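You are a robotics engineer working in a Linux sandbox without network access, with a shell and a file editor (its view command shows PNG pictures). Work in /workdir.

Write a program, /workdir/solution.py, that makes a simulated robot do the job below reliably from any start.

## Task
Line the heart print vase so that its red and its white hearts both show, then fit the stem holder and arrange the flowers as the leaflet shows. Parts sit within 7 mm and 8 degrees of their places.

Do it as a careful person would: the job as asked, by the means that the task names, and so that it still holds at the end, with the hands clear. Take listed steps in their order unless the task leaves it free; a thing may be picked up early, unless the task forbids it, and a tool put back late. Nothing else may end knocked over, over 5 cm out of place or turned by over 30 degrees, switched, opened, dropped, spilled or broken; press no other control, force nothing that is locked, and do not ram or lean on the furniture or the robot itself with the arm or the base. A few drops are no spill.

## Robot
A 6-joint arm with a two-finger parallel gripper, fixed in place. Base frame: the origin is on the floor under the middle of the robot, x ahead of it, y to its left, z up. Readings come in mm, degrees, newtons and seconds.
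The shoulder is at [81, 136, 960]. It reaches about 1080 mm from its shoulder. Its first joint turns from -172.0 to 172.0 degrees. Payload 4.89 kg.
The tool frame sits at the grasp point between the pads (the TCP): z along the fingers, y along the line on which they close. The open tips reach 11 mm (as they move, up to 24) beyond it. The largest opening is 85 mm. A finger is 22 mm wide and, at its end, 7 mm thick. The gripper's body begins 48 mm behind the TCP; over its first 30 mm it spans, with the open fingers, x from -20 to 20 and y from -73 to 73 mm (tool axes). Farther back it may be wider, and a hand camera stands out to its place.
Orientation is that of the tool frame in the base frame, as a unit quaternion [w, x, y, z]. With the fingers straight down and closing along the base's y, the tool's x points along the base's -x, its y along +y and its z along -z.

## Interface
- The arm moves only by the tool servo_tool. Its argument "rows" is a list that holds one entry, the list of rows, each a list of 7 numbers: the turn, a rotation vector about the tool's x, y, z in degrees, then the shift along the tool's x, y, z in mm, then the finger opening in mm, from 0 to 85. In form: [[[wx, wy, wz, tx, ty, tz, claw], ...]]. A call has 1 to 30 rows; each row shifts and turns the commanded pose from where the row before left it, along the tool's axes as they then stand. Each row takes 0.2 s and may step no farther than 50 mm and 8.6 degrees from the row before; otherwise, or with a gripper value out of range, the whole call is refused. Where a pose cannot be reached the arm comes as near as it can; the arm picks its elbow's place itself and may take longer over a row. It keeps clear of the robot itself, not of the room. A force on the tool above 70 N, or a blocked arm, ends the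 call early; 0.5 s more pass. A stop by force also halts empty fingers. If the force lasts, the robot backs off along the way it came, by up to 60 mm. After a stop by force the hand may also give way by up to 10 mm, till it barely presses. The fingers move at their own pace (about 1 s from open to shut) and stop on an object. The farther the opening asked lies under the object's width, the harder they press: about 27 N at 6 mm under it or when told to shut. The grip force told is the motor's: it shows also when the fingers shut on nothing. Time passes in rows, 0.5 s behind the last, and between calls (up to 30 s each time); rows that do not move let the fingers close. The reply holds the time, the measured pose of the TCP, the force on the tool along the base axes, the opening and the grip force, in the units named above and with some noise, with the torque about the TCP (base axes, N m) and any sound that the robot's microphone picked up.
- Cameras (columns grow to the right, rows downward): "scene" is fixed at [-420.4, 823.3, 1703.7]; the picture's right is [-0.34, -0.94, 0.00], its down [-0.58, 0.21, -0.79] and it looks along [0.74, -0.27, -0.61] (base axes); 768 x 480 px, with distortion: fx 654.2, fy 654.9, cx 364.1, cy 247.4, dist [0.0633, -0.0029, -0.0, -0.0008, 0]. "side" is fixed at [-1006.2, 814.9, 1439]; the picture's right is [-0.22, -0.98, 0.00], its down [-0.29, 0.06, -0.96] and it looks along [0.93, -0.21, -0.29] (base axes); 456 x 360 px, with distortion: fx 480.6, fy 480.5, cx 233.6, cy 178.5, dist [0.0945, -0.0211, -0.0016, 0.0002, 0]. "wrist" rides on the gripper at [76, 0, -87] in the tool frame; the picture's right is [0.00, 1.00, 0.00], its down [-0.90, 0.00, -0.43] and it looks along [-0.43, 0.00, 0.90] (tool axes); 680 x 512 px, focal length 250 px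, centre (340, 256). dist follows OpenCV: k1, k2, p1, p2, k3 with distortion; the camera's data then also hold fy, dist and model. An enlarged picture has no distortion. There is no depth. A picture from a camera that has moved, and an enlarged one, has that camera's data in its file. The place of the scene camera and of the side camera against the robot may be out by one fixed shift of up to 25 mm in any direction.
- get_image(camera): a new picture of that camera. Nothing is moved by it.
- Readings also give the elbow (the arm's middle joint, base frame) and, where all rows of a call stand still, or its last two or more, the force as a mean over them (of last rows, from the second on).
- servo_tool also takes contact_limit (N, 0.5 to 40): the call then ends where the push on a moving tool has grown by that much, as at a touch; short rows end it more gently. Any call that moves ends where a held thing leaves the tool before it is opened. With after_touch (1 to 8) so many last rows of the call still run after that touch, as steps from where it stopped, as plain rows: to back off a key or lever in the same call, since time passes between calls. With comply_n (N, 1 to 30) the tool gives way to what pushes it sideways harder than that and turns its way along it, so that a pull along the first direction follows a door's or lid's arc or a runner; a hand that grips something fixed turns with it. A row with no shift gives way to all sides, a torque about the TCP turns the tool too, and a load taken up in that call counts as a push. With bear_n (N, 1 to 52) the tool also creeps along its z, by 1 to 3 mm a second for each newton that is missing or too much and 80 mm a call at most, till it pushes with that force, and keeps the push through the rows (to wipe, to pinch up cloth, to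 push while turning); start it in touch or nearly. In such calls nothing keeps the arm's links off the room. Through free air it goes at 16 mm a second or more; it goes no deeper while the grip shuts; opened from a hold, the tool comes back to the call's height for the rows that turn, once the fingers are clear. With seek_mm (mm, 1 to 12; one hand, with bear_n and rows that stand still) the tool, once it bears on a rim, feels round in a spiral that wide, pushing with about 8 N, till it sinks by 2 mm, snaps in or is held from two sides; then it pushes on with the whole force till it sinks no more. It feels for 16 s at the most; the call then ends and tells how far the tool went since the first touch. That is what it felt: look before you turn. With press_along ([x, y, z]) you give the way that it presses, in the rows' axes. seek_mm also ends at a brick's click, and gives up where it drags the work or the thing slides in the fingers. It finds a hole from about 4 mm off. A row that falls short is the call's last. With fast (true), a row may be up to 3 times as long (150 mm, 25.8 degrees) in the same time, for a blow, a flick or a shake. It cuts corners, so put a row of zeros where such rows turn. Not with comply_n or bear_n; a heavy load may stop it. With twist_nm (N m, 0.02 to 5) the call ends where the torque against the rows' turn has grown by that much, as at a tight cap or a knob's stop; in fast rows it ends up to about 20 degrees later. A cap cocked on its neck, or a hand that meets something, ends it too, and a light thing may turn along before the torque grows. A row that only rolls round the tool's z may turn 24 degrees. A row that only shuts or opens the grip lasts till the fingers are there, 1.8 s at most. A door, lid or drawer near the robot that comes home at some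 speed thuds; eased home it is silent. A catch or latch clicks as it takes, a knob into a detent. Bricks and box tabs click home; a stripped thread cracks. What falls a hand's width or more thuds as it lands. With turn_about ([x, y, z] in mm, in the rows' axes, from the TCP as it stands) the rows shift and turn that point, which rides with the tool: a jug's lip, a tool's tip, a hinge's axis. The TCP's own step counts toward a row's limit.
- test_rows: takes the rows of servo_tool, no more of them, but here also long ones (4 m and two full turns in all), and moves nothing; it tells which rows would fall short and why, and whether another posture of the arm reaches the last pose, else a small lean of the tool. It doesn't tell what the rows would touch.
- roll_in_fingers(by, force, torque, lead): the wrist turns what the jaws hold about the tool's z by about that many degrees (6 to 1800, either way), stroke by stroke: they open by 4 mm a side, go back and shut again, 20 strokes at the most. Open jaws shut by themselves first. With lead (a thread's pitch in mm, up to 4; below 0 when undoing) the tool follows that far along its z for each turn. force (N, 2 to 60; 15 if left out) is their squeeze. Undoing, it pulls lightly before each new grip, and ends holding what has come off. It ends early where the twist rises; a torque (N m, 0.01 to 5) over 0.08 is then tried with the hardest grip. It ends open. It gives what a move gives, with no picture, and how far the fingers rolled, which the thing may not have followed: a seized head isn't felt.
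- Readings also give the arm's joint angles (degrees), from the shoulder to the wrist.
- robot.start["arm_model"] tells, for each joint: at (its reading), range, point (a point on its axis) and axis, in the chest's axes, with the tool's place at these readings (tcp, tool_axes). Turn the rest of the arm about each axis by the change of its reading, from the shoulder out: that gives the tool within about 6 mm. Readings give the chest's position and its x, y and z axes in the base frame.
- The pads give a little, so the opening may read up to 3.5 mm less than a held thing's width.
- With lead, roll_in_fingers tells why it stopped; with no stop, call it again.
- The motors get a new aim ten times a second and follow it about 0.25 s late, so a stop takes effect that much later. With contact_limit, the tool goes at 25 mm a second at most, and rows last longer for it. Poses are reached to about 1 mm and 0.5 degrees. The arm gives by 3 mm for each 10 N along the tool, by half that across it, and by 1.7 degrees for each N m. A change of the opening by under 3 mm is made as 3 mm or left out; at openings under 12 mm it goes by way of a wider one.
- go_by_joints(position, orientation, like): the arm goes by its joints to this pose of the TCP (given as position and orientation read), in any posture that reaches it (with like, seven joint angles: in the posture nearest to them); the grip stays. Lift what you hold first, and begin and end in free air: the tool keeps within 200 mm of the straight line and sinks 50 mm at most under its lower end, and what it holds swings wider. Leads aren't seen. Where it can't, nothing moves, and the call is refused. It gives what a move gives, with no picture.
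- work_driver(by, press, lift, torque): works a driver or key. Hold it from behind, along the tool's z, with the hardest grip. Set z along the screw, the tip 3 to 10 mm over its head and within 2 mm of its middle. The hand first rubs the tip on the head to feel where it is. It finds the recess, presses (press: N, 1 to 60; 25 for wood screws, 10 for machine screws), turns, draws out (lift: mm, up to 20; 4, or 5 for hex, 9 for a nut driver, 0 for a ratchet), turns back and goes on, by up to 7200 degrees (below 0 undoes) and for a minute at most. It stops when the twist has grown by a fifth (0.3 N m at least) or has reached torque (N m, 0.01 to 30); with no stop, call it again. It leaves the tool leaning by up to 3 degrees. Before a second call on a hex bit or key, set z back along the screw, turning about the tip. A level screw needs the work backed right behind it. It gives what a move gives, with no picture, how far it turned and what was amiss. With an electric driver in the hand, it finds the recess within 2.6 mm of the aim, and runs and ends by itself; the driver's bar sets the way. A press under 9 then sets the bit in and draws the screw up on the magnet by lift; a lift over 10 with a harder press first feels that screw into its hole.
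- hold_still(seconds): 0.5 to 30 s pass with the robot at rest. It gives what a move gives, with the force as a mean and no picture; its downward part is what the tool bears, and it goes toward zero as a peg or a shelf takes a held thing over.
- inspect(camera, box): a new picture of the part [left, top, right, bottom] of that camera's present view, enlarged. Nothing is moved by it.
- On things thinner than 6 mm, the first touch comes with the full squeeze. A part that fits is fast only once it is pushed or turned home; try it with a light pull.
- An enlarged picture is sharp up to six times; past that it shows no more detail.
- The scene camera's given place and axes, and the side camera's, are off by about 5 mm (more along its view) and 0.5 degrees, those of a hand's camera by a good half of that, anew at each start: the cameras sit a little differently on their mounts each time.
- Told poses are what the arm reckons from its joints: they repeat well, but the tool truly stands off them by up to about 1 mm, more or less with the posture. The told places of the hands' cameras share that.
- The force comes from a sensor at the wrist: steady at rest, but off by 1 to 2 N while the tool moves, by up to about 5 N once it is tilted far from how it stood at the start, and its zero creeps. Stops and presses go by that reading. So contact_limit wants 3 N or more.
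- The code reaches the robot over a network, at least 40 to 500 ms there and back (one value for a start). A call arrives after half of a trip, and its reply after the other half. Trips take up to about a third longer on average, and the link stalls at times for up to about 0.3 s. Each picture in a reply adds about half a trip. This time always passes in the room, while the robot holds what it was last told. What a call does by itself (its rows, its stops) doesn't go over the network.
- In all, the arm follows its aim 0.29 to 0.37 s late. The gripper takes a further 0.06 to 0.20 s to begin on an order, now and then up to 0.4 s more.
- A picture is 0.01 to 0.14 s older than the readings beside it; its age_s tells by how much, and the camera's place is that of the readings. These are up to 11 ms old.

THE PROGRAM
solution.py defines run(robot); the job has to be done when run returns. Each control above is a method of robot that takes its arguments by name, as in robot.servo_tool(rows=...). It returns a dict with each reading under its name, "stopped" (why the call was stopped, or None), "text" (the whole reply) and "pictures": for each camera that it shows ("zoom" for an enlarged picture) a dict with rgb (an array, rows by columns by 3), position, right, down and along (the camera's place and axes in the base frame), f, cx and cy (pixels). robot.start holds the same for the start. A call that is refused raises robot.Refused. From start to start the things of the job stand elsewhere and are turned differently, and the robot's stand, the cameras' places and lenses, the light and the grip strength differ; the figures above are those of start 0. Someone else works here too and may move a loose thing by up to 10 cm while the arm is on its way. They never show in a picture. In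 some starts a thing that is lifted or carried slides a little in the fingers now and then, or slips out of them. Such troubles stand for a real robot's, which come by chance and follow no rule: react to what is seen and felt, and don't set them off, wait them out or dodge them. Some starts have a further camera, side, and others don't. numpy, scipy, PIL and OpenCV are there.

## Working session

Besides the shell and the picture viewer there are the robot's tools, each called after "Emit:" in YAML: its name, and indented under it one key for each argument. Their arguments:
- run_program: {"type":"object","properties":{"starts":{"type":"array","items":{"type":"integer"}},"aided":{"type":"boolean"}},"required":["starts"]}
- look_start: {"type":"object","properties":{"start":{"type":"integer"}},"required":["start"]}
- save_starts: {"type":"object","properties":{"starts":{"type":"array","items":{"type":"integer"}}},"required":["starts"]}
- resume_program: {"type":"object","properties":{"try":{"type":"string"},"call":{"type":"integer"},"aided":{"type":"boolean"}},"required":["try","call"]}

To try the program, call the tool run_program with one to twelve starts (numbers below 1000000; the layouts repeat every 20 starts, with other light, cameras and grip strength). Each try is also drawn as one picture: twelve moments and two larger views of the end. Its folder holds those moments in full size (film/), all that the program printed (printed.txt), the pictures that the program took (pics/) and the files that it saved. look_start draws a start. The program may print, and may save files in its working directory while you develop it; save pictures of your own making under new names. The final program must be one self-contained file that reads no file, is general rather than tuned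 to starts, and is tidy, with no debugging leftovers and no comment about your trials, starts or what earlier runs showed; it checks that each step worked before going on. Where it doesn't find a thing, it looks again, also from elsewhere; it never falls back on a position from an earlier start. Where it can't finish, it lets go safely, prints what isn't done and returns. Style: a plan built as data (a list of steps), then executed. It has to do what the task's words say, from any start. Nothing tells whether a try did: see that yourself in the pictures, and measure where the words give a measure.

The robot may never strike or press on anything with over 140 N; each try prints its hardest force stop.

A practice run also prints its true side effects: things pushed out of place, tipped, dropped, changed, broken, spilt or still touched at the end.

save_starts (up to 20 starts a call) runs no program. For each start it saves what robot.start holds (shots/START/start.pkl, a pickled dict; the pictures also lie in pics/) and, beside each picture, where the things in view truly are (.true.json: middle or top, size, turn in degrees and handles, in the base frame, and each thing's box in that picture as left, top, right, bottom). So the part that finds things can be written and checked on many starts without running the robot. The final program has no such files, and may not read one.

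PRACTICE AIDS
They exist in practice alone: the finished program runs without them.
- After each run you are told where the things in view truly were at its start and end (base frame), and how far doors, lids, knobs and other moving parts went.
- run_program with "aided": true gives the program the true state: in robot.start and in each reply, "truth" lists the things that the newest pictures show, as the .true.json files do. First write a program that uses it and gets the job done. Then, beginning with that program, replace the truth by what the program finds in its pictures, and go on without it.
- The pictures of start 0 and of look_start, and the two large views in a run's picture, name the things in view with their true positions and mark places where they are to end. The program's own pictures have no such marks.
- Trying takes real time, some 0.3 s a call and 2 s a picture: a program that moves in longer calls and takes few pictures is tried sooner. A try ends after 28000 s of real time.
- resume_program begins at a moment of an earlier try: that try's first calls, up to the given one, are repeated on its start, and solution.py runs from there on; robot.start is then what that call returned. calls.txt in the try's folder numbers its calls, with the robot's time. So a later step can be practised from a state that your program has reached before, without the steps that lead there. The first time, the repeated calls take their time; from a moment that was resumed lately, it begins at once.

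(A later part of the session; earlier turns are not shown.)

Emit:
run_program:
  starts: [130,139,140,141,142,143,144,145,146,147,148,150]

```text
start 130: the program ran to its end; ended at 473 s after 274 calls; force stops 0; side effects: none; picture: runs/057_start130/film.png
truly, at the start (base frame, mm): heart print vase middle [481.0, 692.0, 833.0], turned 22.0 degrees; pink card liner middle [394.0, 807.0, 831.0], turned -49.0 degrees; stem holder middle [314.0, 737.0, 796.0], turned -49.0 degrees; heart pick middle [678.0, 538.0, 864.0], turned -31.0 degrees; red rose middle [612.0, 577.0, 847.0], turned -31.0 degrees; white rosebud middle [549.0, 470.0, 831.0], turned -31.0 degrees; red rose middle [740.0, 500.0, 847.0], turned -31.0 degrees; pink rosebud middle [612.0, 433.0, 831.0], turned -31.0 degrees; red rose middle [580.0, 525.0, 848.0], turned -31.0 degrees; white rosebud middle [676.0, 394.0, 831.0], turned -31.0 degrees; red rose middle [708.0, 446.0, 848.0], turned -31.0 degrees; pink rosebud middle [643.0, 484.0, 831.0], turned -31.0 degrees
truly, at the end (base frame, mm): heart print vase middle [481.0, 691.0, 833.0], turned 22.0 degrees; pink card liner middle [481.0, 691.0, 835.0], turned -76.0 degrees; stem holder middle [481.0, 691.0, 904.0], turned -31.0 degrees; heart pick middle [483.0, 691.0, 994.0], turned -31.0 degrees; red rose middle [443.0, 713.0, 961.0], turned -59.0 degrees; white rosebud middle [518.0, 701.0, 944.0], turned 60.0 degrees; red rose middle [456.0, 655.0, 960.0], turned -49.0 degrees; pink rosebud middle [471.0, 728.0, 944.0], turned -92.0 degrees; red rose middle [503.0, 728.0, 961.0], turned 1.0 degrees; white rosebud middle [443.0, 683.0, 944.0], turned -46.0 degrees; red rose middle [517.0, 667.0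, 960.0], turned 44.0 degrees; pink rosebud middle [488.0, 654.0, 944.0], turned 38.0 degrees
truly, parts that move: butterfly box flap turns from 0 (shut) to 95 (open) degrees: -0 at the start, -0 to -0 on the way, -0 at the end; easel strut turns from 0 (shut) to 45 (open) degrees: 45.2 at the start, 45.2 to 45.2 on the way, 45.2 at the end
Trying to line the vase with the pink liner: the pink liner is not where it was.
All done.

start 139: the program ran to its end; ended at 367 s after 262 calls; force stops 0; side effects: none; picture: runs/057_start139/film.png
truly, at the start (base frame, mm): heart print vase middle [503.0, 702.0, 833.0], turned 71.0 degrees; pink card liner middle [422.0, 839.0, 831.0], turned -44.0 degrees; stem holder middle [349.0, 762.0, 796.0], turned -44.0 degrees; heart pick middle [680.0, 538.0, 864.0], turned -42.0 degrees; red rose middle [622.0, 588.0, 847.0], turned -42.0 degrees; white rosebud middle [541.0, 494.0, 831.0], turned -42.0 degrees; red rose middle [735.0, 488.0, 847.0], turned -42.0 degrees; pink rosebud middle [596.0, 446.0, 831.0], turned -42.0 degrees; red rose middle [582.0, 542.0, 848.0], turned -42.0 degrees; white rosebud middle [652.0, 396.0, 831.0], turned -42.0 degrees; red rose middle [693.0, 441.0, 848.0], turned -42.0 degrees; pink rosebud middle [636.0, 491.0, 831.0], turned -42.0 degrees
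truly, at the end (base frame, mm): heart print vase middle [503.0, 702.0, 833.0], turned 71.0 degrees; pink card liner middle [503.0, 702.0, 836.0], turned -45.0 degrees; stem holder middle [503.0, 701.0, 903.0], turned -35.0 degrees; heart pick middle [501.0, 700.0, 994.0], turned -35.0 degrees; red rose middle [467.0, 725.0, 960.0], turned -85.0 degrees; white rosebud middle [541.0, 706.0, 944.0], turned 48.0 degrees; red rose middle [479.0, 665.0, 960.0], turned 30.0 degrees; pink rosebud middle [496.0, 739.0, 944.0], turned -96.0 degrees; red rose middle [529.0, 736.0, 960.0], turned -30.0 degrees; white rosebud middle [466.0, 693.0, 944.0], turned -58.0 degrees; red rose middle [538.0, 675.0, 960.0], turned 1.0 degrees; pink rosebud middle [510.0, 663.0, 944.0], turned 24.0 degrees
truly, parts that move: butterfly box flap turns from 0 (shut) to 95 (open) degrees: -0 at the start, -0 to -0 on the way, -0 at the end; easel strut turns from 0 (shut) to 45 (open) degrees: 45.2 at the start, 45.2 to 45.2 on the way, 45.2 at the end
All done.

start 140: the program ran to its end; ended at 461 s after 324 calls; force stops 0; side effects: none; picture: runs/057_start140/film.png
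truly, at the start (base frame, mm): heart print vase middle [543.0, 657.0, 833.0], turned 38.0 degrees; pink card liner middle [411.0, 837.0, 831.0], turned -41.0 degrees; stem holder middle [341.0, 757.0, 796.0], turned -41.0 degrees; heart pick middle [683.0, 542.0, 864.0], turned -40.0 degrees; red rose middle [624.0, 590.0, 847.0], turned -40.0 degrees; white rosebud middle [545.0, 494.0, 831.0], turned -40.0 degrees; red rose middle [740.0, 494.0, 847.0], turned -40.0 degrees; pink rosebud middle [602.0, 447.0, 831.0], turned -40.0 degrees; red rose middle [585.0, 543.0, 848.0], turned -40.0 degrees; white rosebud middle [660.0, 399.0, 831.0], turned -40.0 degrees; red rose middle [699.0, 446.0, 848.0], turned -40.0 degrees; pink rosebud middle [641.0, 494.0, 831.0], turned -40.0 degrees; stem block middle [642.0, 494.0, 780.0], turned -40.0 degrees
truly, at the end (base frame, mm): heart print vase middle [543.0, 657.0, 833.0], turned 38.0 degrees; pink card liner middle [542.0, 656.0, 836.0], turned -40.0 degrees; stem holder middle [542.0, 657.0, 903.0], turned -39.0 degrees; heart pick middle [540.0, 658.0, 994.0], turned -39.0 degrees; red rose middle [507.0, 684.0, 960.0], turned -141.0 degrees; white rosebud middle [580.0, 662.0, 944.0], turned 43.0 degrees; red rose middle [514.0, 624.0, 960.0], turned -70.0 degrees; pink rosebud middle [538.0, 695.0, 944.0], turned -100.0 degrees; red rose middle [570.0, 690.0, 960.0], turned -72.0 degrees; white rosebud middle [504.0, 652.0, 944.0], turned -70.0 degrees; red rose middle [575.0, 628.0, 960.0], turned 7.0 degrees; pink rosebud middle [545.0, 619.0, 944.0], turned 33.0 degrees
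truly, parts that move: butterfly box flap turns from 0 (shut) to 95 (open) degrees: -0 at the start, -0 to -0 on the way, -0 at the end
Trying to fit the stem holder: it slipped out of the fingers.
Trying to fit the stem holder: it slipped out of the fingers.
All done.

start 141: the program ran to its end; ended at 694 s after 497 calls; force stops 0; side effects: none; picture: runs/057_start141/film.png
truly, at the start (base frame, mm): heart print vase middle [535.0, 692.0, 833.0], turned 30.0 degrees; pink card liner middle [404.0, 818.0, 831.0], turned -45.0 degrees; stem holder middle [329.0, 743.0, 796.0], turned -45.0 degrees; heart pick middle [709.0, 531.0, 864.0], turned -60.0 degrees; red rose middle [670.0, 597.0, 848.0], turned -60.0 degrees; white rosebud middle [563.0, 532.0, 831.0], turned -60.0 degrees; red rose middle [745.0, 466.0, 848.0], turned -60.0 degrees; pink rosebud middle [601.0, 470.0, 831.0], turned -60.0 degrees; red rose middle [617.0, 566.0, 848.0], turned -60.0 degrees; white rosebud middle [638.0, 405.0, 831.0], turned -60.0 degrees; red rose middle [691.0, 435.0, 848.0], turned -60.0 degrees; pink rosebud middle [653.0, 500.0, 831.0], turned -60.0 degrees
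truly, at the end (base frame, mm): heart print vase middle [535.0, 691.0, 833.0], turned 29.0 degrees; pink card liner middle [536.0, 692.0, 836.0], turned -57.0 degrees; stem holder middle [536.0, 692.0, 903.0], turned -34.0 degrees; heart pick middle [536.0, 694.0, 994.0], turned -34.0 degrees; red rose middle [511.0, 656.0, 960.0], turned -133.0 degrees; white rosebud middle [499.0, 684.0, 944.0], turned -56.0 degrees; red rose middle [500.0, 716.0, 960.0], turned -86.0 degrees; pink rosebud middle [530.0, 729.0, 944.0], turned -108.0 degrees; red rose middle [572.0, 667.0, 960.0], turned -19.0 degrees; white rosebud middle [573.0, 700.0, 944.0], turned 14.0 degrees; red rose middle [561.0, 728.0, 960.0], turned -38.0 degrees; pink rosebud middle [543.0, 654.0, 944.0], turned -96.0 degrees
truly, parts that move: butterfly box flap turns from 0 (shut) to 95 (open) degrees: -0 at the start, -0 to -0 on the way, -0 at the end; easel strut turns from 0 (shut) to 45 (open) degrees: 45.2 at the start, 45.2 to 45.2 on the way, 45.2 at the end
Trying to fit the stem holder: the stem holder does not go in.
All done.

start 142: the program ran to its end; ended at 435 s after 299 calls; force stops 0; side effects: none; picture: runs/057_start142/film.png
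truly, at the start (base frame, mm): heart print vase middle [485.0, 709.0, 833.0], turned 29.0 degrees; pink card liner middle [396.0, 821.0, 831.0], turned -42.0 degrees; stem holder middle [325.0, 742.0, 796.0], turned -42.0 degrees; heart pick middle [707.0, 539.0, 864.0], turned -48.0 degrees; red rose middle [655.0, 595.0, 847.0], turned -48.0 degrees; white rosebud middle [564.0, 511.0, 831.0], turned -48.0 degrees; red rose middle [756.0, 484.0, 847.0], turned -48.0 degrees; pink rosebud middle [613.0, 457.0, 831.0], turned -48.0 degrees; red rose middle [609.0, 554.0, 848.0], turned -48.0 degrees; white rosebud middle [663.0, 401.0, 831.0], turned -48.0 degrees; red rose middle [709.0, 441.0, 848.0], turned -48.0 degrees; pink rosebud middle [658.0, 497.0, 831.0], turned -48.0 degrees; stem block middle [659.0, 497.0, 780.0], turned -48.0 degrees
truly, at the end (base frame, mm): heart print vase middle [485.0, 709.0, 833.0], turned 29.0 degrees; pink card liner middle [485.0, 709.0, 835.0], turned -45.0 degrees; stem holder middle [485.0, 709.0, 903.0], turned -33.0 degrees; heart pick middle [483.0, 707.0, 994.0], turned -33.0 degrees; red rose middle [448.0, 731.0, 960.0], turned -65.0 degrees; white rosebud middle [523.0, 715.0, 944.0], turned 54.0 degrees; red rose middle [460.0, 672.0, 960.0], turned -77.0 degrees; pink rosebud middle [479.0, 746.0, 944.0], turned -88.0 degrees; red rose middle [509.0, 745.0, 960.0], turned -49.0 degrees; white rosebud middle [448.0, 699.0, 944.0], turned -35.0 degrees; red rose middle [521.0, 683.0, 960.0], turned 23.0 degrees; pink rosebud middle [491.0, 671.0, 944.0], turned 25.0 degrees
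truly, parts that move: butterfly box flap turns from 0 (shut) to 95 (open) degrees: -0 at the start, -0 to -0 on the way, -0 at the end; easel strut turns from 0 (shut) to 45 (open) degrees: 45.2 at the start, 45.2 to 45.2 on the way, 45.2 at the end
All done.

start 143: the program ran to its end; ended at 379 s after 264 calls; force stops 0; side effects: none; picture: runs/057_start143/film.png
truly, at the start (base frame, mm): heart print vase middle [560.0, 692.0, 833.0], turned 44.0 degrees; pink card liner middle [424.0, 788.0, 831.0], turned -49.0 degrees; stem holder middle [344.0, 719.0, 796.0], turned -49.0 degrees; heart pick middle [680.0, 545.0, 864.0], turned -46.0 degrees; red rose middle [626.0, 599.0, 847.0], turned -46.0 degrees; white rosebud middle [537.0, 511.0, 831.0], turned -46.0 degrees; red rose middle [731.0, 492.0, 847.0], turned -46.0 degrees; pink rosebud middle [589.0, 459.0, 830.0], turned -46.0 degrees; red rose middle [582.0, 556.0, 848.0], turned -46.0 degrees; white rosebud middle [641.0, 405.0, 831.0], turned -46.0 degrees; red rose middle [685.0, 447.0, 848.0], turned -46.0 degrees; pink rosebud middle [632.0, 501.0, 831.0], turned -46.0 degrees; stem block middle [633.0, 502.0, 780.0], turned -46.0 degrees
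truly, at the end (base frame, mm): heart print vase middle [560.0, 692.0, 833.0], turned 44.0 degrees; pink card liner middle [560.0, 692.0, 836.0], turned -52.0 degrees; stem holder middle [560.0, 692.0, 903.0], turned -40.0 degrees; heart pick middle [563.0, 692.0, 994.0], turned -42.0 degrees; red rose middle [526.0, 719.0, 960.0], turned -130.0 degrees; white rosebud middle [598.0, 696.0, 944.0], turned 21.0 degrees; red rose middle [531.0, 660.0, 960.0], turned -83.0 degrees; pink rosebud middle [555.0, 731.0, 944.0], turned -100.0 degrees; red rose middle [588.0, 726.0, 960.0], turned -39.0 degrees; white rosebud middle [522.0, 688.0, 944.0], turned -49.0 degrees; red rose middle [593.0, 663.0, 960.0], turned 16.0 degrees; pink rosebud middle [565.0, 654.0, 944.0], turned 23.0 degrees
truly, parts that move: butterfly box flap turns from 0 (shut) to 95 (open) degrees: -0 at the start, -0 to -0 on the way, -0 at the end
All done.

start 144: the program ran to its end; ended at 404 s after 264 calls; force stops 0; side effects: none; picture: runs/057_start144/film.png
truly, at the start (base frame, mm): heart print vase middle [479.0, 668.0, 833.0], turned 56.0 degrees; pink card liner middle [383.0, 839.0, 831.0], turned -44.0 degrees; stem holder middle [309.0, 763.0, 796.0], turned -44.0 degrees; heart pick middle [704.0, 527.0, 864.0], turned -54.0 degrees; red rose middle [658.0, 588.0, 847.0], turned -54.0 degrees; white rosebud middle [559.0, 514.0, 831.0], turned -54.0 degrees; red rose middle [747.0, 467.0, 847.0], turned -54.0 degrees; pink rosebud middle [603.0, 454.0, 830.0], turned -54.0 degrees; red rose middle [609.0, 552.0, 848.0], turned -54.0 degrees; white rosebud middle [647.0, 393.0, 830.0], turned -54.0 degrees; red rose middle [696.0, 430.0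, 848.0], turned -54.0 degrees; pink rosebud middle [652.0, 491.0, 831.0], turned -54.0 degrees
truly, at the end (base frame, mm): heart print vase middle [485.0, 675.0, 833.0], turned 55.0 degrees; pink card liner middle [486.0, 675.0, 835.0], turned -62.0 degrees; stem holder middle [485.0, 675.0, 903.0], turned -39.0 degrees; heart pick middle [484.0, 677.0, 994.0], turned -39.0 degrees; red rose middle [457.0, 641.0, 960.0], turned 10.0 degrees; white rosebud middle [447.0, 669.0, 944.0], turned -46.0 degrees; red rose middle [450.0, 701.0, 960.0], turned -86.0 degrees; pink rosebud middle [480.0, 712.0, 944.0], turned -120.0 degrees; red rose middle [518.0, 646.0, 960.0], turned -7.0 degrees; white rosebud middle [523.0, 678.0, 944.0], turned 53.0 degrees; red rose middle [512.0, 709.0, 960.0], turned -15.0 degrees; pink rosebud middle [488.0, 636.0, 944.0], turned -91.0 degrees
truly, parts that move: butterfly box flap turns from 0 (shut) to 95 (open) degrees: -0 at the start, -0 to -0 on the way, -0 at the end
Trying to line the vase with the pink liner: the pink liner is not where it was.
All done.

start 145: the program ran to its end; ended at 427 s after 273 calls; force stops 0; side effects: none; picture: runs/057_start145/film.png
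truly, at the start (base frame, mm): heart print vase middle [533.0, 653.0, 833.0], turned 39.0 degrees; pink card liner middle [416.0, 848.0, 831.0], turned -38.0 degrees; stem holder middle [350.0, 765.0, 796.0], turned -38.0 degrees; heart pick middle [703.0, 546.0, 864.0], turned -40.0 degrees; red rose middle [644.0, 594.0, 847.0], turned -40.0 degrees; white rosebud middle [565.0, 498.0, 831.0], turned -40.0 degrees; red rose middle [760.0, 498.0, 847.0], turned -40.0 degrees; pink rosebud middle [622.0, 451.0, 830.0], turned -40.0 degrees; red rose middle [605.0, 548.0, 848.0], turned -40.0 degrees; white rosebud middle [679.0, 403.0, 831.0], turned -40.0 degrees; red rose middle [718.0, 449.0, 848.0], turned -40.0 degrees; pink rosebud middle [661.0, 498.0, 831.0], turned -40.0 degrees; red card liner middle [252.0, 841.0, 831.0], turned -38.0 degrees
truly, at the end (base frame, mm): heart print vase middle [533.0, 653.0, 833.0], turned 39.0 degrees; pink card liner middle [533.0, 653.0, 835.0], turned -84.0 degrees; stem holder middle [533.0, 653.0, 904.0], turned -40.0 degrees; heart pick middle [533.0, 655.0, 994.0], turned -40.0 degrees; red rose middle [499.0, 680.0, 960.0], turned -143.0 degrees; white rosebud middle [571.0, 657.0, 945.0], turned 50.0 degrees; red rose middle [505.0, 619.0, 961.0], turned 44.0 degrees; pink rosebud middle [531.0, 691.0, 944.0], turned -100.0 degrees; red rose middle [561.0, 686.0, 961.0], turned -54.0 degrees; white rosebud middle [495.0, 648.0, 944.0], turned -56.0 degrees; red rose middle [566.0, 623.0, 961.0], turned 7.0 degrees; pink rosebud middle [536.0, 614.0, 945.0], turned 29.0 degrees
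truly, parts that move: butterfly box flap turns from 0 (shut) to 95 (open) degrees: -0 at the start, -0 to -0 on the way, -0 at the end; easel strut turns from 0 (shut) to 45 (open) degrees: 45.2 at the start, 45.2 to 45.2 on the way, 45.2 at the end
Trying to line the vase with the pink liner: the pink liner is not where it was.
All done.

start 146: the program ran to its end; ended at 363 s after 254 calls; force stops 0; side effects: none; picture: runs/057_start146/film.png
truly, at the start (base frame, mm): heart print vase middle [537.0, 662.0, 833.0], turned 27.0 degrees; pink card liner middle [401.0, 841.0, 831.0], turned -33.0 degrees; stem holder middle [343.0, 752.0, 796.0], turned -33.0 degrees; heart pick middle [699.0, 535.0, 864.0], turned -44.0 degrees; red rose middle [643.0, 588.0, 847.0], turned -44.0 degrees; white rosebud middle [558.0, 498.0, 831.0], turned -44.0 degrees; red rose middle [751.0, 483.0, 847.0], turned -44.0 degrees; pink rosebud middle [610.0, 447.0, 831.0], turned -44.0 degrees; red rose middle [600.0, 544.0, 848.0], turned -44.0 degrees; white rosebud middle [664.0, 395.0, 831.0], turned -44.0 degrees; red rose middle [707.0, 438.0, 848.0], turned -44.0 degrees; pink rosebud middle [653.0, 490.0, 831.0], turned -44.0 degrees
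truly, at the end (base frame, mm): heart print vase middle [537.0, 662.0, 833.0], turned 27.0 degrees; pink card liner middle [538.0, 661.0, 835.0], turned -36.0 degrees; stem holder middle [537.0, 662.0, 903.0], turned -39.0 degrees; heart pick middle [538.0, 659.0, 994.0], turned -39.0 degrees; red rose middle [502.0, 688.0, 960.0], turned -138.0 degrees; white rosebud middle [575.0, 665.0, 944.0], turned 44.0 degrees; red rose middle [509.0, 628.0, 960.0], turned -73.0 degrees; pink rosebud middle [532.0, 700.0, 944.0], turned -99.0 degrees; red rose middle [564.0, 696.0, 960.0], turned -35.0 degrees; white rosebud middle [499.0, 656.0, 944.0], turned -52.0 degrees; red rose middle [570.0, 633.0, 960.0], turned 19.0 degrees; pink rosebud middle [541.0, 624.0, 944.0], turned 32.0 degrees
truly, parts that move: butterfly box flap turns from 0 (shut) to 95 (open) degrees: -0 at the start, -0 to -0 on the way, -0 at the end; easel strut turns from 0 (shut) to 45 (open) degrees: 45.2 at the start, 45.2 to 45.2 on the way, 45.2 at the end
All done.

start 147: the program ran to its end; ended at 422 s after 268 calls; force stops 0; side effects: none; picture: runs/057_start147/film.png
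truly, at the start (base frame, mm): heart print vase middle [528.0, 686.0, 833.0], turned 50.0 degrees; pink card liner middle [400.0, 814.0, 831.0], turned -48.0 degrees; stem holder middle [322.0, 743.0, 796.0], turned -48.0 degrees; heart pick middle [694.0, 522.0, 864.0], turned -57.0 degrees; red rose middle [652.0, 585.0, 847.0], turned -57.0 degrees; white rosebud middle [548.0, 516.0, 831.0], turned -57.0 degrees; red rose middle [734.0, 459.0, 847.0], turned -57.0 degrees; pink rosebud middle [589.0, 455.0, 830.0], turned -57.0 degrees; red rose middle [601.0, 552.0, 848.0], turned -57.0 degrees; white rosebud middle [630.0, 392.0, 830.0], turned -57.0 degrees; red rose middle [681.0, 425.0, 848.0], turned -57.0 degrees; pink rosebud middle [640.0, 488.0, 831.0], turned -57.0 degrees
truly, at the end (base frame, mm): heart print vase middle [528.0, 686.0, 833.0], turned 50.0 degrees; pink card liner middle [528.0, 685.0, 835.0], turned -49.0 degrees; stem holder middle [529.0, 685.0, 903.0], turned -37.0 degrees; heart pick middle [531.0, 686.0, 994.0], turned -37.0 degrees; red rose middle [503.0, 649.0, 960.0], turned -19.0 degrees; white rosebud middle [491.0, 678.0, 944.0], turned -57.0 degrees; red rose middle [493.0, 710.0, 960.0], turned -70.0 degrees; pink rosebud middle [522.0, 722.0, 944.0], turned -110.0 degrees; red rose middle [564.0, 659.0, 960.0], turned 10.0 degrees; white rosebud middle [567.0, 689.0, 944.0], turned 52.0 degrees; red rose middle [555.0, 720.0, 960.0], turned -23.0 degrees; pink rosebud middle [533.0, 647.0, 944.0], turned -97.0 degrees
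truly, parts that move: butterfly box flap turns from 0 (shut) to 95 (open) degrees: -0 at the start, -0 to -0 on the way, -0 at the end; easel strut turns from 0 (shut) to 45 (open) degrees: 45.2 at the start, 45.2 to 45.2 on the way, 45.2 at the end
All done.

start 148: the program ran to its end; ended at 358 s after 246 calls; force stops 0; side effects: none; picture: runs/057_start148/film.png
truly, at the start (base frame, mm): heart print vase middle [554.0, 676.0, 833.0], turned 59.0 degrees; pink card liner middle [421.0, 787.0, 831.0], turned -48.0 degrees; stem holder middle [343.0, 716.0, 796.0], turned -48.0 degrees; heart pick middle [705.0, 533.0, 864.0], turned -52.0 degrees; red rose middle [657.0, 592.0, 847.0], turned -52.0 degrees; white rosebud middle [560.0, 515.0, 831.0], turned -52.0 degrees; red rose middle [750.0, 475.0, 847.0], turned -52.0 degrees; pink rosebud middle [606.0, 456.0, 830.0], turned -52.0 degrees; red rose middle [609.0, 555.0, 848.0], turned -52.0 degrees; white rosebud middle [653.0, 398.0, 830.0], turned -52.0 degrees; red rose middle [700.0, 436.0, 848.0], turned -52.0 degrees; pink rosebud middle [654.0, 495.0, 831.0], turned -52.0 degrees; stem block middle [655.0, 495.0, 780.0], turned -52.0 degrees
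truly, at the end (base frame, mm): heart print vase middle [554.0, 676.0, 833.0], turned 59.0 degrees; pink card liner middle [554.0, 676.0, 836.0], turned -50.0 degrees; stem holder middle [554.0, 675.0, 903.0], turned -39.0 degrees; heart pick middle [556.0, 676.0, 994.0], turned -39.0 degrees; red rose middle [519.0, 702.0, 960.0], turned -135.0 degrees; white rosebud middle [592.0, 679.0, 944.0], turned 44.0 degrees; red rose middle [526.0, 642.0, 960.0], turned -83.0 degrees; pink rosebud middle [550.0, 713.0, 944.0], turned -104.0 degrees; red rose middle [582.0, 709.0, 960.0], turned -72.0 degrees; white rosebud middle [516.0, 671.0, 944.0], turned -56.0 degrees; red rose middle [588.0, 647.0, 960.0], turned 8.0 degrees; pink rosebud middle [558.0, 637.0, 944.0], turned 20.0 degrees
truly, parts that move: butterfly box flap turns from 0 (shut) to 95 (open) degrees: -0 at the start, -0 to -0 on the way, -0 at the end; easel strut turns from 0 (shut) to 45 (open) degrees: 45.2 at the start, 45.2 to 45.2 on the way, 45.2 at the end
All done.

start 150: the program ran to its end; ended at 379 s after 276 calls; force stops 0; side effects: none; picture: runs/057_start150/film.png
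truly, at the start (base frame, mm): heart print vase middle [481.0, 692.0, 833.0], turned 22.0 degrees; pink card liner middle [394.0, 807.0, 831.0], turned -49.0 degrees; stem holder middle [314.0, 737.0, 796.0], turned -49.0 degrees; heart pick middle [677.0, 539.0, 864.0], turned -31.0 degrees; red rose middle [611.0, 577.0, 847.0], turned -31.0 degrees; white rosebud middle [549.0, 470.0, 831.0], turned -31.0 degrees; red rose middle [740.0, 500.0, 847.0], turned -31.0 degrees; pink rosebud middle [612.0, 433.0, 831.0], turned -31.0 degrees; red rose middle [580.0, 525.0, 848.0], turned -31.0 degrees; white rosebud middle [676.0, 394.0, 831.0], turned -31.0 degrees; red rose middle [708.0, 446.0, 848.0], turned -31.0 degrees; pink rosebud middle [643.0, 485.0, 831.0], turned -31.0 degrees
truly, at the end (base frame, mm): heart print vase middle [481.0, 692.0, 833.0], turned 22.0 degrees; pink card liner middle [482.0, 691.0, 836.0], turned -45.0 degrees; stem holder middle [482.0, 691.0, 903.0], turned -34.0 degrees; heart pick middle [482.0, 691.0, 994.0], turned -35.0 degrees; red rose middle [445.0, 715.0, 960.0], turned -62.0 degrees; white rosebud middle [519.0, 699.0, 944.0], turned 57.0 degrees; red rose middle [458.0, 654.0, 960.0], turned 37.0 degrees; pink rosebud middle [475.0, 729.0, 944.0], turned -93.0 degrees; red rose middle [507.0, 727.0, 960.0], turned -41.0 degrees; white rosebud middle [444.0, 684.0, 944.0], turned -58.0 degrees; red rose middle [517.0, 665.0, 960.0], turned 32.0 degrees; pink rosebud middle [487.0, 654.0, 944.0], turned 33.0 degrees
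truly, parts that move: butterfly box flap turns from 0 (shut) to 95 (open) degrees: -0 at the start, -0 to -0 on the way, -0 at the end; easel strut turns from 0 (shut) to 45 (open) degrees: 45.2 at the start, 45.2 to 45.2 on the way, 45.2 at the end
All done.
```

```bash
cd /workdir && cp solution.py dev/solution_057.py.txt && rm -rf dev/src_057 && cp -r src dev/src_057 && cat > /tmp/check2.py <<'P'
import numpy as np
D={
130:((481,691),(481,691,835),(481,691,904,-31),(483,691,994,-31),[(443,713),(456,655),(503,728),(517,667)],[(518,701),(443,683)],[(471,728),(488,654)]),
139:((503,702),(503,702,836),(503,701,903,-35),(501,700,994,-35),[(467,725),(479,665),(529,736),(538,675)],[(541,706),(466,693)],[(496,739),(510,663)]),
140:((543,657),(542,656,836),(542,657,903,-39),(540,658,994,-39),[(507,684),(514,624),(570,690),(575,628)],[(580,662),(504,652)],[(538,695),(545,619)]),
141:((535,691),(536,692,836),(536,692,903,-34),(536,694,994,-34),[(511,656),(500,716),(572,667),(561,728)],[(499,684),(573,700)],[(530,729),(543,654)]),
142:((485,709),(485,709,835),(485,709,903,-33),(483,707,994,-33),[(448,731),(460,672),(509,745),(521,683)],[(523,715),(448,699)],[(479,746),(491,671)]),
143:((560,692),(560,692,836),(560,692,903,-40),(563,692,994,-42),[(526,719),(531,660),(588,726),(593,663)],[(598,696),(522,688)],[(555,731),(565,654)]),
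144:((485,675),(486,675,835),(485,675,903,-39),(484,677,994,-39),[(457,641),(450,701),(518,646),(512,709)],[(447,669),(523,678)],[(480,712),(488,636)]),
145:((533,653),(533,653,835),(533,653,904,-40),(533,655,994,-40),[(499,680),(505,619),(561,686),(566,623)],[(571,657),(495,648)],[(531,691),(536,614)]),
146:((537,662),(538,661,835),(537,662,903,-39),(538,659,994,-39),[(502,688),(509,628),(564,696),(570,633)],[(575,665),(499,656)],[(532,700),(541,624)]),
147:((528,686),(528,685,835),(529,685,903,-37),(531,686,994,-37),[(503,649),(493,710),(564,659),(555,720)],[(491,678),(567,689)],[(522,722),(533,647)]),
148:((554,676),(554,676,836),(554,675,903,-39),(556,676,994,-39),[(519,702),(526,642),(582,709),(588,647)],[(592,679),(516,671)],[(550,713),(558,637)]),
150:((481,692),(482,691,836),(482,691,903,-34),(482,691,994,-35),[(445,715),(458,654),(507,727),(517,665)],[(519,699),(444,684)],[(475,729),(487,654)])}
s=np.sin(np.radians(18))
for k,(v,l,h,p,R,W,P) in D.items():
    c=np.array(h[:2]); worst=0
    for pts,angs,L in((R,(0,90,180,270),169),(W,(45,225),135),(P,(135,315),135)):
        r=26.3+(L/2-33)*s
        for a in angs:
            q=c+r*np.array([np.cos(np.radians(h[3]+a)),np.sin(np.radians(h[3]+a))])
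            worst=max(worst,min(np.linalg.norm(q-x) for x in np.array(pts)))
    print(k,'liner %.1f holder %.1f heart %.1f mm %d deg, worst flower %.1f mm'%(np.linalg.norm(np.subtract(l[:2],v)),np.linalg.norm(c-v),np.linalg.norm(c-p[:2]),p[3]-h[3],worst))
P
python3 /tmp/check2.py; ls runs/057_start141; wc -l runs/057_start141/calls.txt; sed -n 30,130p runs/057_start141/calls.txt | cut -c1-150
```

```text
130 liner 0.0 holder 0.0 heart 2.0 mm 0 deg, worst flower 3.3 mm
139 liner 0.0 holder 1.0 heart 2.2 mm 0 deg, worst flower 2.1 mm
140 liner 1.4 holder 1.0 heart 2.2 mm 0 deg, worst flower 2.4 mm
141 liner 1.4 holder 1.4 heart 2.0 mm 0 deg, worst flower 1.7 mm
142 liner 0.0 holder 0.0 heart 2.8 mm 0 deg, worst flower 3.1 mm
143 liner 0.0 holder 0.0 heart 3.0 mm -2 deg, worst flower 2.8 mm
144 liner 1.0 holder 0.0 heart 2.2 mm 0 deg, worst flower 2.5 mm
145 liner 0.0 holder 0.0 heart 2.0 mm 0 deg, worst flower 2.9 mm
146 liner 1.4 holder 0.0 heart 3.2 mm 0 deg, worst flower 2.5 mm
147 liner 1.0 holder 1.4 heart 2.2 mm 0 deg, worst flower 2.4 mm
148 liner 0.0 holder 1.0 heart 2.2 mm 0 deg, worst flower 2.2 mm
150 liner 1.4 holder 1.4 heart 0.0 mm -1 deg, worst flower 2.4 mm
calls.txt
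film
film.png
pics
printed.txt
solution.py
497 runs/057_start141/calls.txt
30 43.2 s servo_tool
31 45.3 s servo_tool
32 49.0 s servo_tool
33 49.1 s inspect
34 50.6 s servo_tool
35 53.7 s servo_tool
36 53.9 s inspect
37 58.5 s servo_tool
38 60.3 s servo_tool
39 62.0 s servo_tool
40 63.2 s servo_tool
41 63.4 s inspect
42 63.8 s inspect
43 66.0 s servo_tool
44 66.2 s inspect
45 68.5 s servo_tool
46 68.7 s inspect
47 70.1 s servo_tool
48 71.1 s servo_tool
49 74.0 s servo_tool
50 74.2 s inspect
51 77.2 s servo_tool
52 79.2 s servo_tool
53 85.1 s servo_tool
54 85.3 s inspect
55 86.7 s servo_tool
56 88.8 s servo_tool
57 89.0 s inspect
58 90.3 s servo_tool
59 91.6 s servo_tool
60 93.5 s servo_tool
61 93.7 s inspect
62 94.9 s servo_tool
63 96.1 s servo_tool
64 98.3 s servo_tool
65 98.5 s inspect
66 99.8 s servo_tool
67 101.1 s servo_tool
68 103.3 s servo_tool
69 103.5 s inspect
70 104.7 s servo_tool
71 105.8 s servo_tool
72 108.7 s servo_tool
73 108.9 s inspect
74 110.1 s servo_tool
75 112.3 s servo_tool
76 112.5 s inspect
77 113.7 s servo_tool
78 115.0 s servo_tool
79 117.2 s servo_tool
80 117.4 s inspect
81 118.6 s servo_tool
82 120.0 s servo_tool
83 122.2 s servo_tool
84 122.4 s inspect
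85 123.7 s servo_tool
86 124.9 s servo_tool
87 125.9 s servo_tool
88 126.9 s servo_tool
89 129.2 s servo_tool
90 129.4 s inspect
91 130.7 s servo_tool
92 131.9 s servo_tool
93 133.0 s servo_tool
94 134.0 s servo_tool
95 136.3 s servo_tool
96 136.5 s inspect
97 137.7 s servo_tool
98 139.0 s servo_tool
99 141.3 s servo_tool
100 141.5 s inspect
101 142.7 s servo_tool
102 144.0 s servo_tool
103 146.3 s servo_tool
104 146.5 s inspect
105 147.8 s servo_tool
106 149.0 s servo_tool
107 151.4 s servo_tool
108 151.5 s inspect
109 152.8 s servo_tool
110 154.0 s servo_tool
111 155.1 s servo_tool
112 157.3 s servo_tool
113 157.5 s inspect
114 158.7 s servo_tool
115 160.0 s servo_tool
116 161.1 s servo_tool
117 163.5 s servo_tool
118 163.7 s inspect
119 164.9 s servo_tool
120 166.2 s servo_tool
121 168.7 s servo_tool
122 168.8 s inspect
123 170.1 s servo_tool
124 171.3 s servo_tool
125 173.8 s servo_tool
126 174.0 s inspect
127 175.2 s servo_tool
128 176.5 s servo_tool
129 178.7 s servo_tool
130 178.8 s inspect
```

View /workdir/runs/057_start141/film.png

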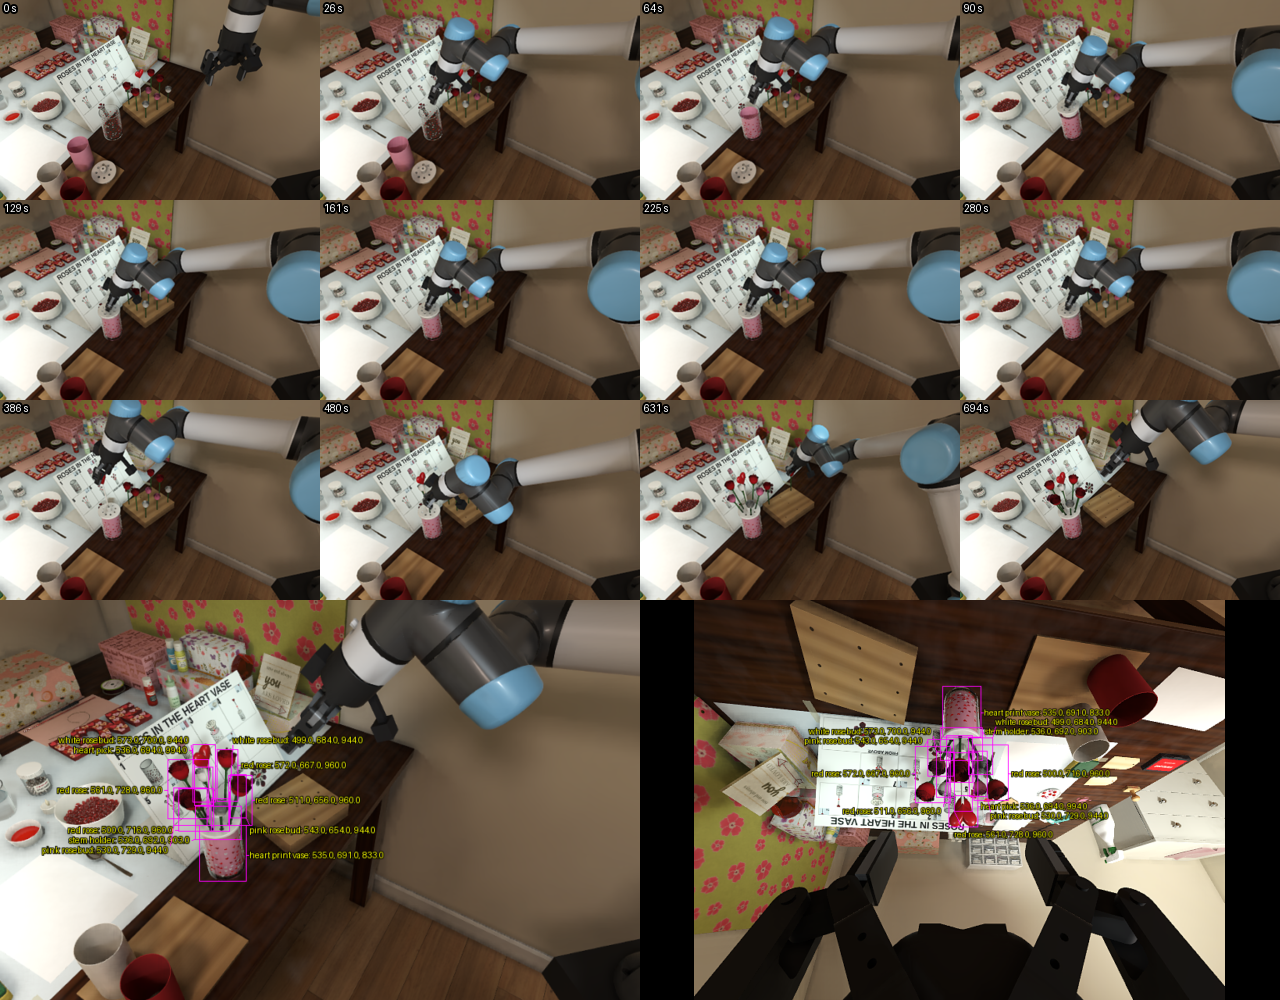

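```bash
cd /workdir && ls dev | head -60 && cat dev/dbg.py | head -90
```

```text
dbg.py
e1.py
e2.py
e3.py
e4.py
e5.py
ed.py
fake.py
kin.py
ld.py
lib0.py
mont.py
ok.py
plan_test.py
res.py
solution_044.py.txt
solution_050.py.txt
solution_053.py.txt
solution_057.py.txt
src_020
src_032
src_036
src_039
src_040
src_042
src_044
src_050
src_053
src_057
study.py
summ.py
t1.py
t10.py
t11.py
t12.py
t13.py
t14.py
t15.py
t16.py
t17.py
t18.py
t19.py
t2.py
t20.py
t21.py
t22.py
t23.py
t24.py
t25.py
t26.py
t27.py
t28.py
t29.py
t3.py
t30.py
t31.py
t32.py
t33.py
t34.py
t35.py


# ================= development wrapper (not part of the final program)
import pickle as _pk, sys as _sys, time as _time, traceback as _tb
np.set_printoptions(precision=1, suppress=True, linewidth=200)
_LOG=open('log.txt','w'); _N=[0]; _TRUTH=[None]; _ALL=[]
def _log(*a): print(*a,file=_LOG,flush=True)
def _caller():
    f=_sys._getframe(2); out=[]
    while f:
        n=f.f_code.co_name
        if not n.startswith('_') and n not in('run','<module>','send','move','shift','<listcomp>','w') and 'self' in f.f_locals: out.append(n)
        f=f.f_back
    return '<'.join(out[:3])
class _Robot:
    def __init__(s,r): s.r=r; s.start=r.start; s.Refused=r.Refused
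    def __getattr__(s,n):
        def w(**k):
            _N[0]+=1; l=getattr(s.r,n)(**k)
            if 'truth' in l and l['truth']:
                _TRUTH[0]=l['truth']; _ALL.append((_N[0],l['truth'])); _pk.dump(_ALL,open('truths.pkl','wb'))
            if 'position' in l:
                _log(f"{_N[0]:3d} {l['clock']:6.1f} {_caller():34s}",len(k['rows'][0]) if 'rows' in k else n,np.array(l['position']),'F',np.array(l['force']),'g',l['finger_gap'],l['finger_force'],(l['stopped'] or '')[:70],l.get('sound','') or '',*[x for x in l if x.startswith('out of')])
            else: _log(f"{_N[0]:3d}        {_caller():34s}",n,k.get('box',''))
            return l
        return w
def _true(name,near=None):
    ts=[t for t in (_TRUTH[0] or []) if name in t['name'] and 'centre' in t]
    if near is not None: ts=sorted(ts,key=lambda t:np.linalg.norm(np.array(t['centre'])-near))[:1]
    return [(t['centre'],t['yaw'],t['tilt'],t['foot_top_z']) for t in ts]
def _wrap(owner,name,show):
    old=owner[name] if isinstance(owner,dict) else getattr(owner,name)
    def w(*a,**k):
        t=_time.process_time(); r=old(*a,**k); t=_time.process_time()-t
        _log('       >',name,show(r,*a),f'({t:.1f}s)' if t>.5 else ''); return r
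    if isinstance(owner,dict): owner[name]=w
    else: setattr(owner,name,w)
_G=globals()
_wrap(_G,'fit',lambda r,v,m,p,*a:f'{getattr(m,"func",m).__name__} {r[0][0]} d{r[0][0]-p[0]} turn{turn_of(r[0][1]@p[1].T)} q={r[1]:.2f}')
_wrap(_G,'trace',lambda r,v,s,k,e,sw:f'{k.name} end{s[1].T@(r[0]-s[0])} head{s[1].T@(r[1]-s[0])} seen={r[2]:.2f}')
_wrap(_G,'calibrate',lambda r,*a:f'mount {r[0][0]} {turn_of(r[0][1])} holder {r[1][0]} err {r[2]:.2f}')
_wrap(_G,'find_block',lambda r,*a:f"{r[0][0]} yaw {bearing(r[0][1][:,0]):.0f} {' '.join(f'{k.name[0]}{r[2][h]:.2f}' for h,k in r[1].items())}")
_wrap(Arm,'route',lambda r,*a:' '.join(str(p[0].round()) for p in r))
_wrap(Job,'best_turn',lambda r,*a:f'yaw {bearing(r[:,0]):.0f}')
def _held(r,j,*a):
    p=compose(j.arm.pose,j.in_hand); k=getattr(j.held,'kind',None)
    mid=placed(p,k.length/2*UP) if k else p[0]
    return f'in hand {j.in_hand[0]} axis {j.in_hand[1][:,2]*57.3} | at {p[0]} mid {mid} true {_true(k.name if k else j.held.name.split()[-1],mid)}'
_wrap(_G,'neck_shift',lambda r,*a:f'{r:.1f}'); _wrap(Job,'tip_seen',lambda r,j,*a:f'{r[0][0]-placed(j.arm.pose,j.in_hand[0])}'); _wrap(_G,'heart_print',lambda r,*a:f'{r.max():.2f}'); _wrap(Job,'see_held_stem',_held); _wrap(Job,'see_held_part',_held)
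_wrap(_G,'lip_centre',lambda r,v,p:f'{r[0]} d{r[0]-p} {r[1]:.2f}'); _wrap(Job,'push_in',lambda r,*a:f'depth {r:.1f}')
_wrap(Job,'nest',lambda r,j,p,*a:f'in at {placed(j.arm.pose,j.in_hand[0])-p[0]}')
_wrap(Job,'take_stem',lambda r,j,k,a:f'{k.name} lean {angle_between(-j.in_hand[1][:,2],UP):.0f}'); _wrap(_G,'presence',lambda r,v,p,*a:f'{r:.2f} {p[0]} {p[1][:,2]}'); _wrap(Job,'best_grasp',lambda r,*a:f'{np.array(r)}'); _wrap(Job,'is_planted',lambda r,*a:f'{r}'); _wrap(Job,'is_lined',lambda r,*a:f'{r}'); _wrap(Job,'is_seated',lambda r,j:f'{r} {j.holder.pose[0]-j.vase.pose[0]}')
_T0=_time.time()
def _state(j):
    d={k:v for k,v in j.__dict__.items() if k not in('robot','arm','faults')}
    def enc(v):
        if isinstance(v,Part): return ('part',v.name,{k:x for k,x in v.__dict__.items() if k not in('edges','guesses')})
        if isinstance(v,Stem): return ('stem',v.kind.name,{k:x for k,x in v.__dict__.items() if k!='kind'})
        if isinstance(v,list): return ('list',[enc(x) for x in v])
        return ('raw',v)
    return {k:enc(v) for k,v in d.items()},j.arm.mount,j.arm.opening
def _restore(j,st):
    def dec(e,old=None):
        if e[0]=='part': old.__dict__.update(e[2]); return old
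        if e[0]=='stem': x=Stem({k.name:k for k in BUNCH}[e[1]],None,0); x.__dict__.update(e[2]); return x
        if e[0]=='list': return [dec(x) for x in e[1]]
        return e[1]
    for k,e in st[0].items(): setattr(j,k,dec(e,getattr(j,k,None)))
    j.arm.mount,j.arm.opening=st[1:]
_RESUME=[None]
def _step(i,f):
    def w(j,*a):
        if _RESUME[0] is not None: _restore(j,_pk.loads(_RESUME[0])); _RESUME[0]=None
        if j.held is None: _pk.dump(_state(j),open(f'state{i}.pkl','wb'))
        _log(f'=== step {i} {f.__name__} {[getattr(x,"name",x) for x in a]} after call {_N[0]} wall {_time.time()-_T0:.0f}s cpu {_time.process_time():.0f}s')
        try: return f(j,*a)
        except Exception as e: _log('!!!',repr(e)); raise
    return w
PLAN=[(n,_step(i,f),a) for i,(n,f,a) in enumerate(PLAN)]
_run=run
def run(robot):
    try: _run(_Robot(robot))
    except Exception: print(_tb.format_exc()[-1500:])
```

```bash
cd /workdir && sed -n 1,45p src/a_base.py; cat src/c_parts.py; sed -n 130,290p runs/057_start141/calls.txt | grep inspect | awk '{printf "%s:%s ", $1,$2}'
```

```text
"""Lines the heart print vase, fits the stem holder and arranges the flowers.

Everything is measured with the hand camera. Lengths are in mm, angles in degrees.
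A pose is a pair (position, 3x3 axes) in the base frame unless it is said to be in
the hand.
"""
import contextlib
import copy
import itertools
from dataclasses import dataclass
from functools import partial

import cv2
import numpy as np
from scipy import ndimage
from scipy.optimize import least_squares, linear_sum_assignment
from scipy.spatial.transform import Rotation

UP = np.array([0.0, 0.0, 1.0])
LEVEL = np.eye(3)

# ---------------------------------------------------------------- the kit

TABLE, TABLE_BEARING = 760.0, 50.0
BOARD_HEIGHT, BLOCK_HEIGHT, BLOCK_FLOOR = 8.0, 40.0, 3.0
VASE_RADIUS, VASE_BORE, VASE_HEIGHT, VASE_FLOOR = 42.5, 39.5, 145.0, 12.0
LIP_RADIUS, LIP_HEIGHT = 41.5, 145.8
LINER_RADIUS, LINER_HEIGHT = 37.4, 126.0
# The holder's origin is the middle of its flange's top face.
FLANGE_RADIUS, FLANGE_THICK, SHOULDER_THICK, HOLDER_DEPTH = 46.0, 6.0, 6.0, 36.0
SEAT = TABLE + VASE_HEIGHT + FLANGE_THICK
KNOB_RADIUS, KNOB_HEIGHT, KNOB_MOUTH = 11.0, 19.3, 4.0
HOLE_RING, HOLE_LEAN, HOLE_DEPTH, MIDDLE_DEPTH = 26.3, 18.0, 33.0, 38.0
MOUTH_RING, HOLE_MOUTH = 27.2, 4.5
ENGAGED = 9.0   # a stem whose tip is this deep is in its hole


# ---------------------------------------------------------------- geometry

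def unit(v):
    v = np.asarray(v, float)
    return v / np.linalg.norm(v, axis=-1, keepdims=True)


def heading(angle):
# ---------------------------------------------------------------- vase, liner and holder

def vase_edges(view, pose):
    """The vase's origin is the middle of its rim."""
    return join_edges([ring_edge(VASE_RADIUS, 0 * UP, 90), ring_edge(VASE_BORE, 0 * UP, 90)])


def lip_centre(view, rim):
    """The middle of the vase's rim from the dark line on its near lip, and how clear that is."""
    middles = Grid(rim, 6, 0.2).points + (TABLE + LIP_HEIGHT) * UP
    rays = heading(bearing(view.eye - rim) + np.arange(-84, 85, 3))
    grey = np.log(view.rgb.mean(2) + 20)
    inner, line, outer = (view.sample(view.project(middles[..., None, :] + radius * rays), grey)
                          for radius in LIP_RADIUS + np.array([-1.5, 0, 1.5]))
    darker = (np.clip(np.minimum(inner, outer) - line, -0.1, 0.4)
              + 0.25 * np.clip(inner + outer - 2 * line, -0.1, 0.8))
    score = ndimage.gaussian_filter(darker.mean(-1), 1)
    best = np.unravel_index(score.argmax(), score.shape)
    return np.append(middles[best][:2], TABLE + VASE_HEIGHT), score[best]


def heart_print(view, rims):
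    """The share of small red specks on a vase whose rim would have its middle at each point."""
    r, g, b = np.moveaxis(view.rgb + 4, -1, 0)
    size = view.window(15, np.reshape(rims, (-1, 3)).mean(0))
    specks = ramp(cv2.morphologyEx((r - 1.3 * np.maximum(g, b)) / (r + 30), cv2.MORPH_TOPHAT,
                                   np.ones((size, size), np.uint8)), 0.08, 0.2)
    specks = cv2.blur(specks, (size, size))
    spots = [view.project(rims + point) for z in (-130, -100, -70) for point in circle(20, z, 5)]
    return np.mean([np.minimum(view.sample(spot, specks), 0.3) * view.inside(spot)
                    for spot in spots], 0)


def lip_score(grid, view, z):
    """How well a thin dark line follows the lip of a vase with its rim at z, about each cell."""
    size = view.window(4, grid.points.mean((0, 1)) + z * UP)
    dark = cv2.morphologyEx(np.log(view.rgb.mean(2) + 20), cv2.MORPH_BLACKHAT,
                            np.ones((size, size), np.uint8))
    flat, seen = grid.flatten(view, z + LIP_HEIGHT - VASE_HEIGHT, np.minimum(dark, 0.3))
    return grid.ring_sum(flat * seen + 0j, LIP_RADIUS, grid.step, 0).real


def vase_guesses(grid, views, z, count):
    rim = sum(rim_score(grid, v, z, VASE_RADIUS - 1.5) for v in views)
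    lip = sum(lip_score(grid, v, z) for v in views)
    hearts = np.mean([heart_print(v, grid.points + z * UP) for v in views], 0)
    score = np.maximum(rim, 0) * lip * hearts ** 2
    return [(point + z * UP, LEVEL) for _, point in grid.peaks(score, count, 25)]


def liner_outline(view, pose, width=2 * LINER_RADIUS):
    """The liner's origin is the middle of its upper rim; a grip narrows it along its y."""
    cloud = np.vstack([circle(LINER_RADIUS, 0, 90), circle(LINER_RADIUS, -LINER_HEIGHT, 90)])
    return outline(view, pose, cloud * [1, width / (2 * LINER_RADIUS), 1], 160)


def liner_edges(view, pose, width=2 * LINER_RADIUS):
    rim, tangents = ring_edge(LINER_RADIUS, 0 * UP, 60)
    return join_edges([liner_outline(view, pose, width),
                       (rim * [1, width / (2 * LINER_RADIUS), 1], tangents)])


def holder_edges(view, pose):
    flange = np.vstack([circle(FLANGE_RADIUS - inset, z, 72)
                        for inset, z in ((2, 0), (0.6, -0.6), (0, -2), (0, -FLANGE_THICK))])
    mouths = join_edges([ring_edge(HOLE_MOUTH, centre, 16) for centre in circle(MOUTH_RING, 0, 8)])
    knob = np.vstack([circle(KNOB_RADIUS + 1, 0, 24), circle(KNOB_RADIUS + 1, KNOB_HEIGHT, 24)])
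    cover = cv2.convexHull(view.project(placed(pose, knob)).astype(np.float32))
    clear = np.array([cv2.pointPolygonTest(cover, tuple(pixel), False) < 0
                      for pixel in view.project(placed(pose, mouths[0]))])
    return join_edges([(mouths[0][clear], mouths[1][clear]), outline(view, pose, flange, 72),
                       ring_edge(KNOB_MOUTH, KNOB_HEIGHT * UP, 16)])


def dark_holes(view, pose):
    """How many of a holder's eight holes look darker than the flange round them."""
    def grey(points):
        return view.sample(view.project(placed(pose, points))).mean(-1)

    centres = circle(MOUTH_RING, 0, 8)
    inside = grey(centres[:, None] + circle(2, 0, 6)).min(1)
    flange = np.percentile(grey(centres[:, None] + circle(HOLE_MOUTH + 2, 0, 12)), 25, axis=1)
    return np.sum((inside < 0.75 * flange) & view.inside(view.project(placed(pose, centres))))


def hole_pattern(grid, view, z):
    """Strength and phase of a ring of eight dark holes about each cell."""
    grey = view.rgb.mean(2)
    size = view.window(13, grid.points.mean((0, 1)) + z * UP)
    filled = cv2.morphologyEx(grey, cv2.MORPH_CLOSE,
                              cv2.getStructuringElement(cv2.MORPH_ELLIPSE, (size, size)))
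    dark, seen = grid.flatten(view, z, np.minimum((filled - grey) / (filled + 20), 0.3))
    return grid.ring_sum(dark * seen + 0j, HOLE_RING, 2.5, 8)


def holder_guesses(grid, views, z, count):
    holes = sum(hole_pattern(grid, v, z) for v in views)
    rim = sum(rim_score(grid, v, z - 2, FLANGE_RADIUS) for v in views)
    score = np.abs(holes) * ndimage.maximum_filter(np.maximum(rim, 0), int(4 / grid.step) | 1)
    return [(point + z * UP, turn(UP * -np.degrees(np.angle(holes[cell])) / 8))
            for cell, point in grid.peaks(score, count, 30)]


def rim_guesses(grid, views, z, radius, count):
    score = sum(rim_score(grid, v, z, radius) for v in views)
    return [(point + z * UP, LEVEL) for _, point in grid.peaks(score, count, 25)]


def calibrate(views, holder):
    """The camera's mounting error and the holder's pose, from several views of the holder."""
    matches = []
    for view in views:
        guess = holder_guesses(Grid(holder[0], 70, 0.7), [view], holder[0][2], 1)[0]
        pose = fit([view], holder_edges, guess, (5, 5, 5, 1, 1, 5))[0]
        steps = np.round(turn_of(holder[1] @ pose[1].T)[2] / 45)
        pose = pose[0], pose[1] @ turn(45 * steps * UP)
        matches.append(match_edges(view, pose, holder_edges(view, pose), 0.7))

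    def unpack(x):
        return (x[:3], turn(x[3:6])), (holder[0] + x[6:9], turn(x[9] * UP) @ holder[1])

    def residuals(x):
        mount, pose = unpack(x)
        for view in views:
            view.remount(mount)
        gaps = np.concatenate([misfit(v, pose, m) for v, m in zip(views, matches)])
        return np.concatenate([0.1 * gaps / 0.4, x[:3] / 3, x[3:6] / 0.3, [x[8] / 0.3]])

    best = least_squares(residuals, np.zeros(10), loss="soft_l1")
    return *unpack(best.x), np.median(np.abs(residuals(best.x)[:-7])) * 4


130:178.8 136:185.8 141:191.8 147:198.7 152:204.7 158:211.7 163:217.7 168:223.5 173:229.4 179:236.4 184:242.4 189:248.4 193:253.4 198:259.4 203:265.3 207:270.2 212:276.2 217:282.2 223:293.1 226:296.9 232:303.7 236:308.5 240:313.2 244:318.0 248:322.7 255:331.3 258:334.9 260:337.3 264:343.7 266:346.6 268:349.1 270:352.1 275:359.2 278:366.5 280:368.4 285:374.5 287:376.5 
```

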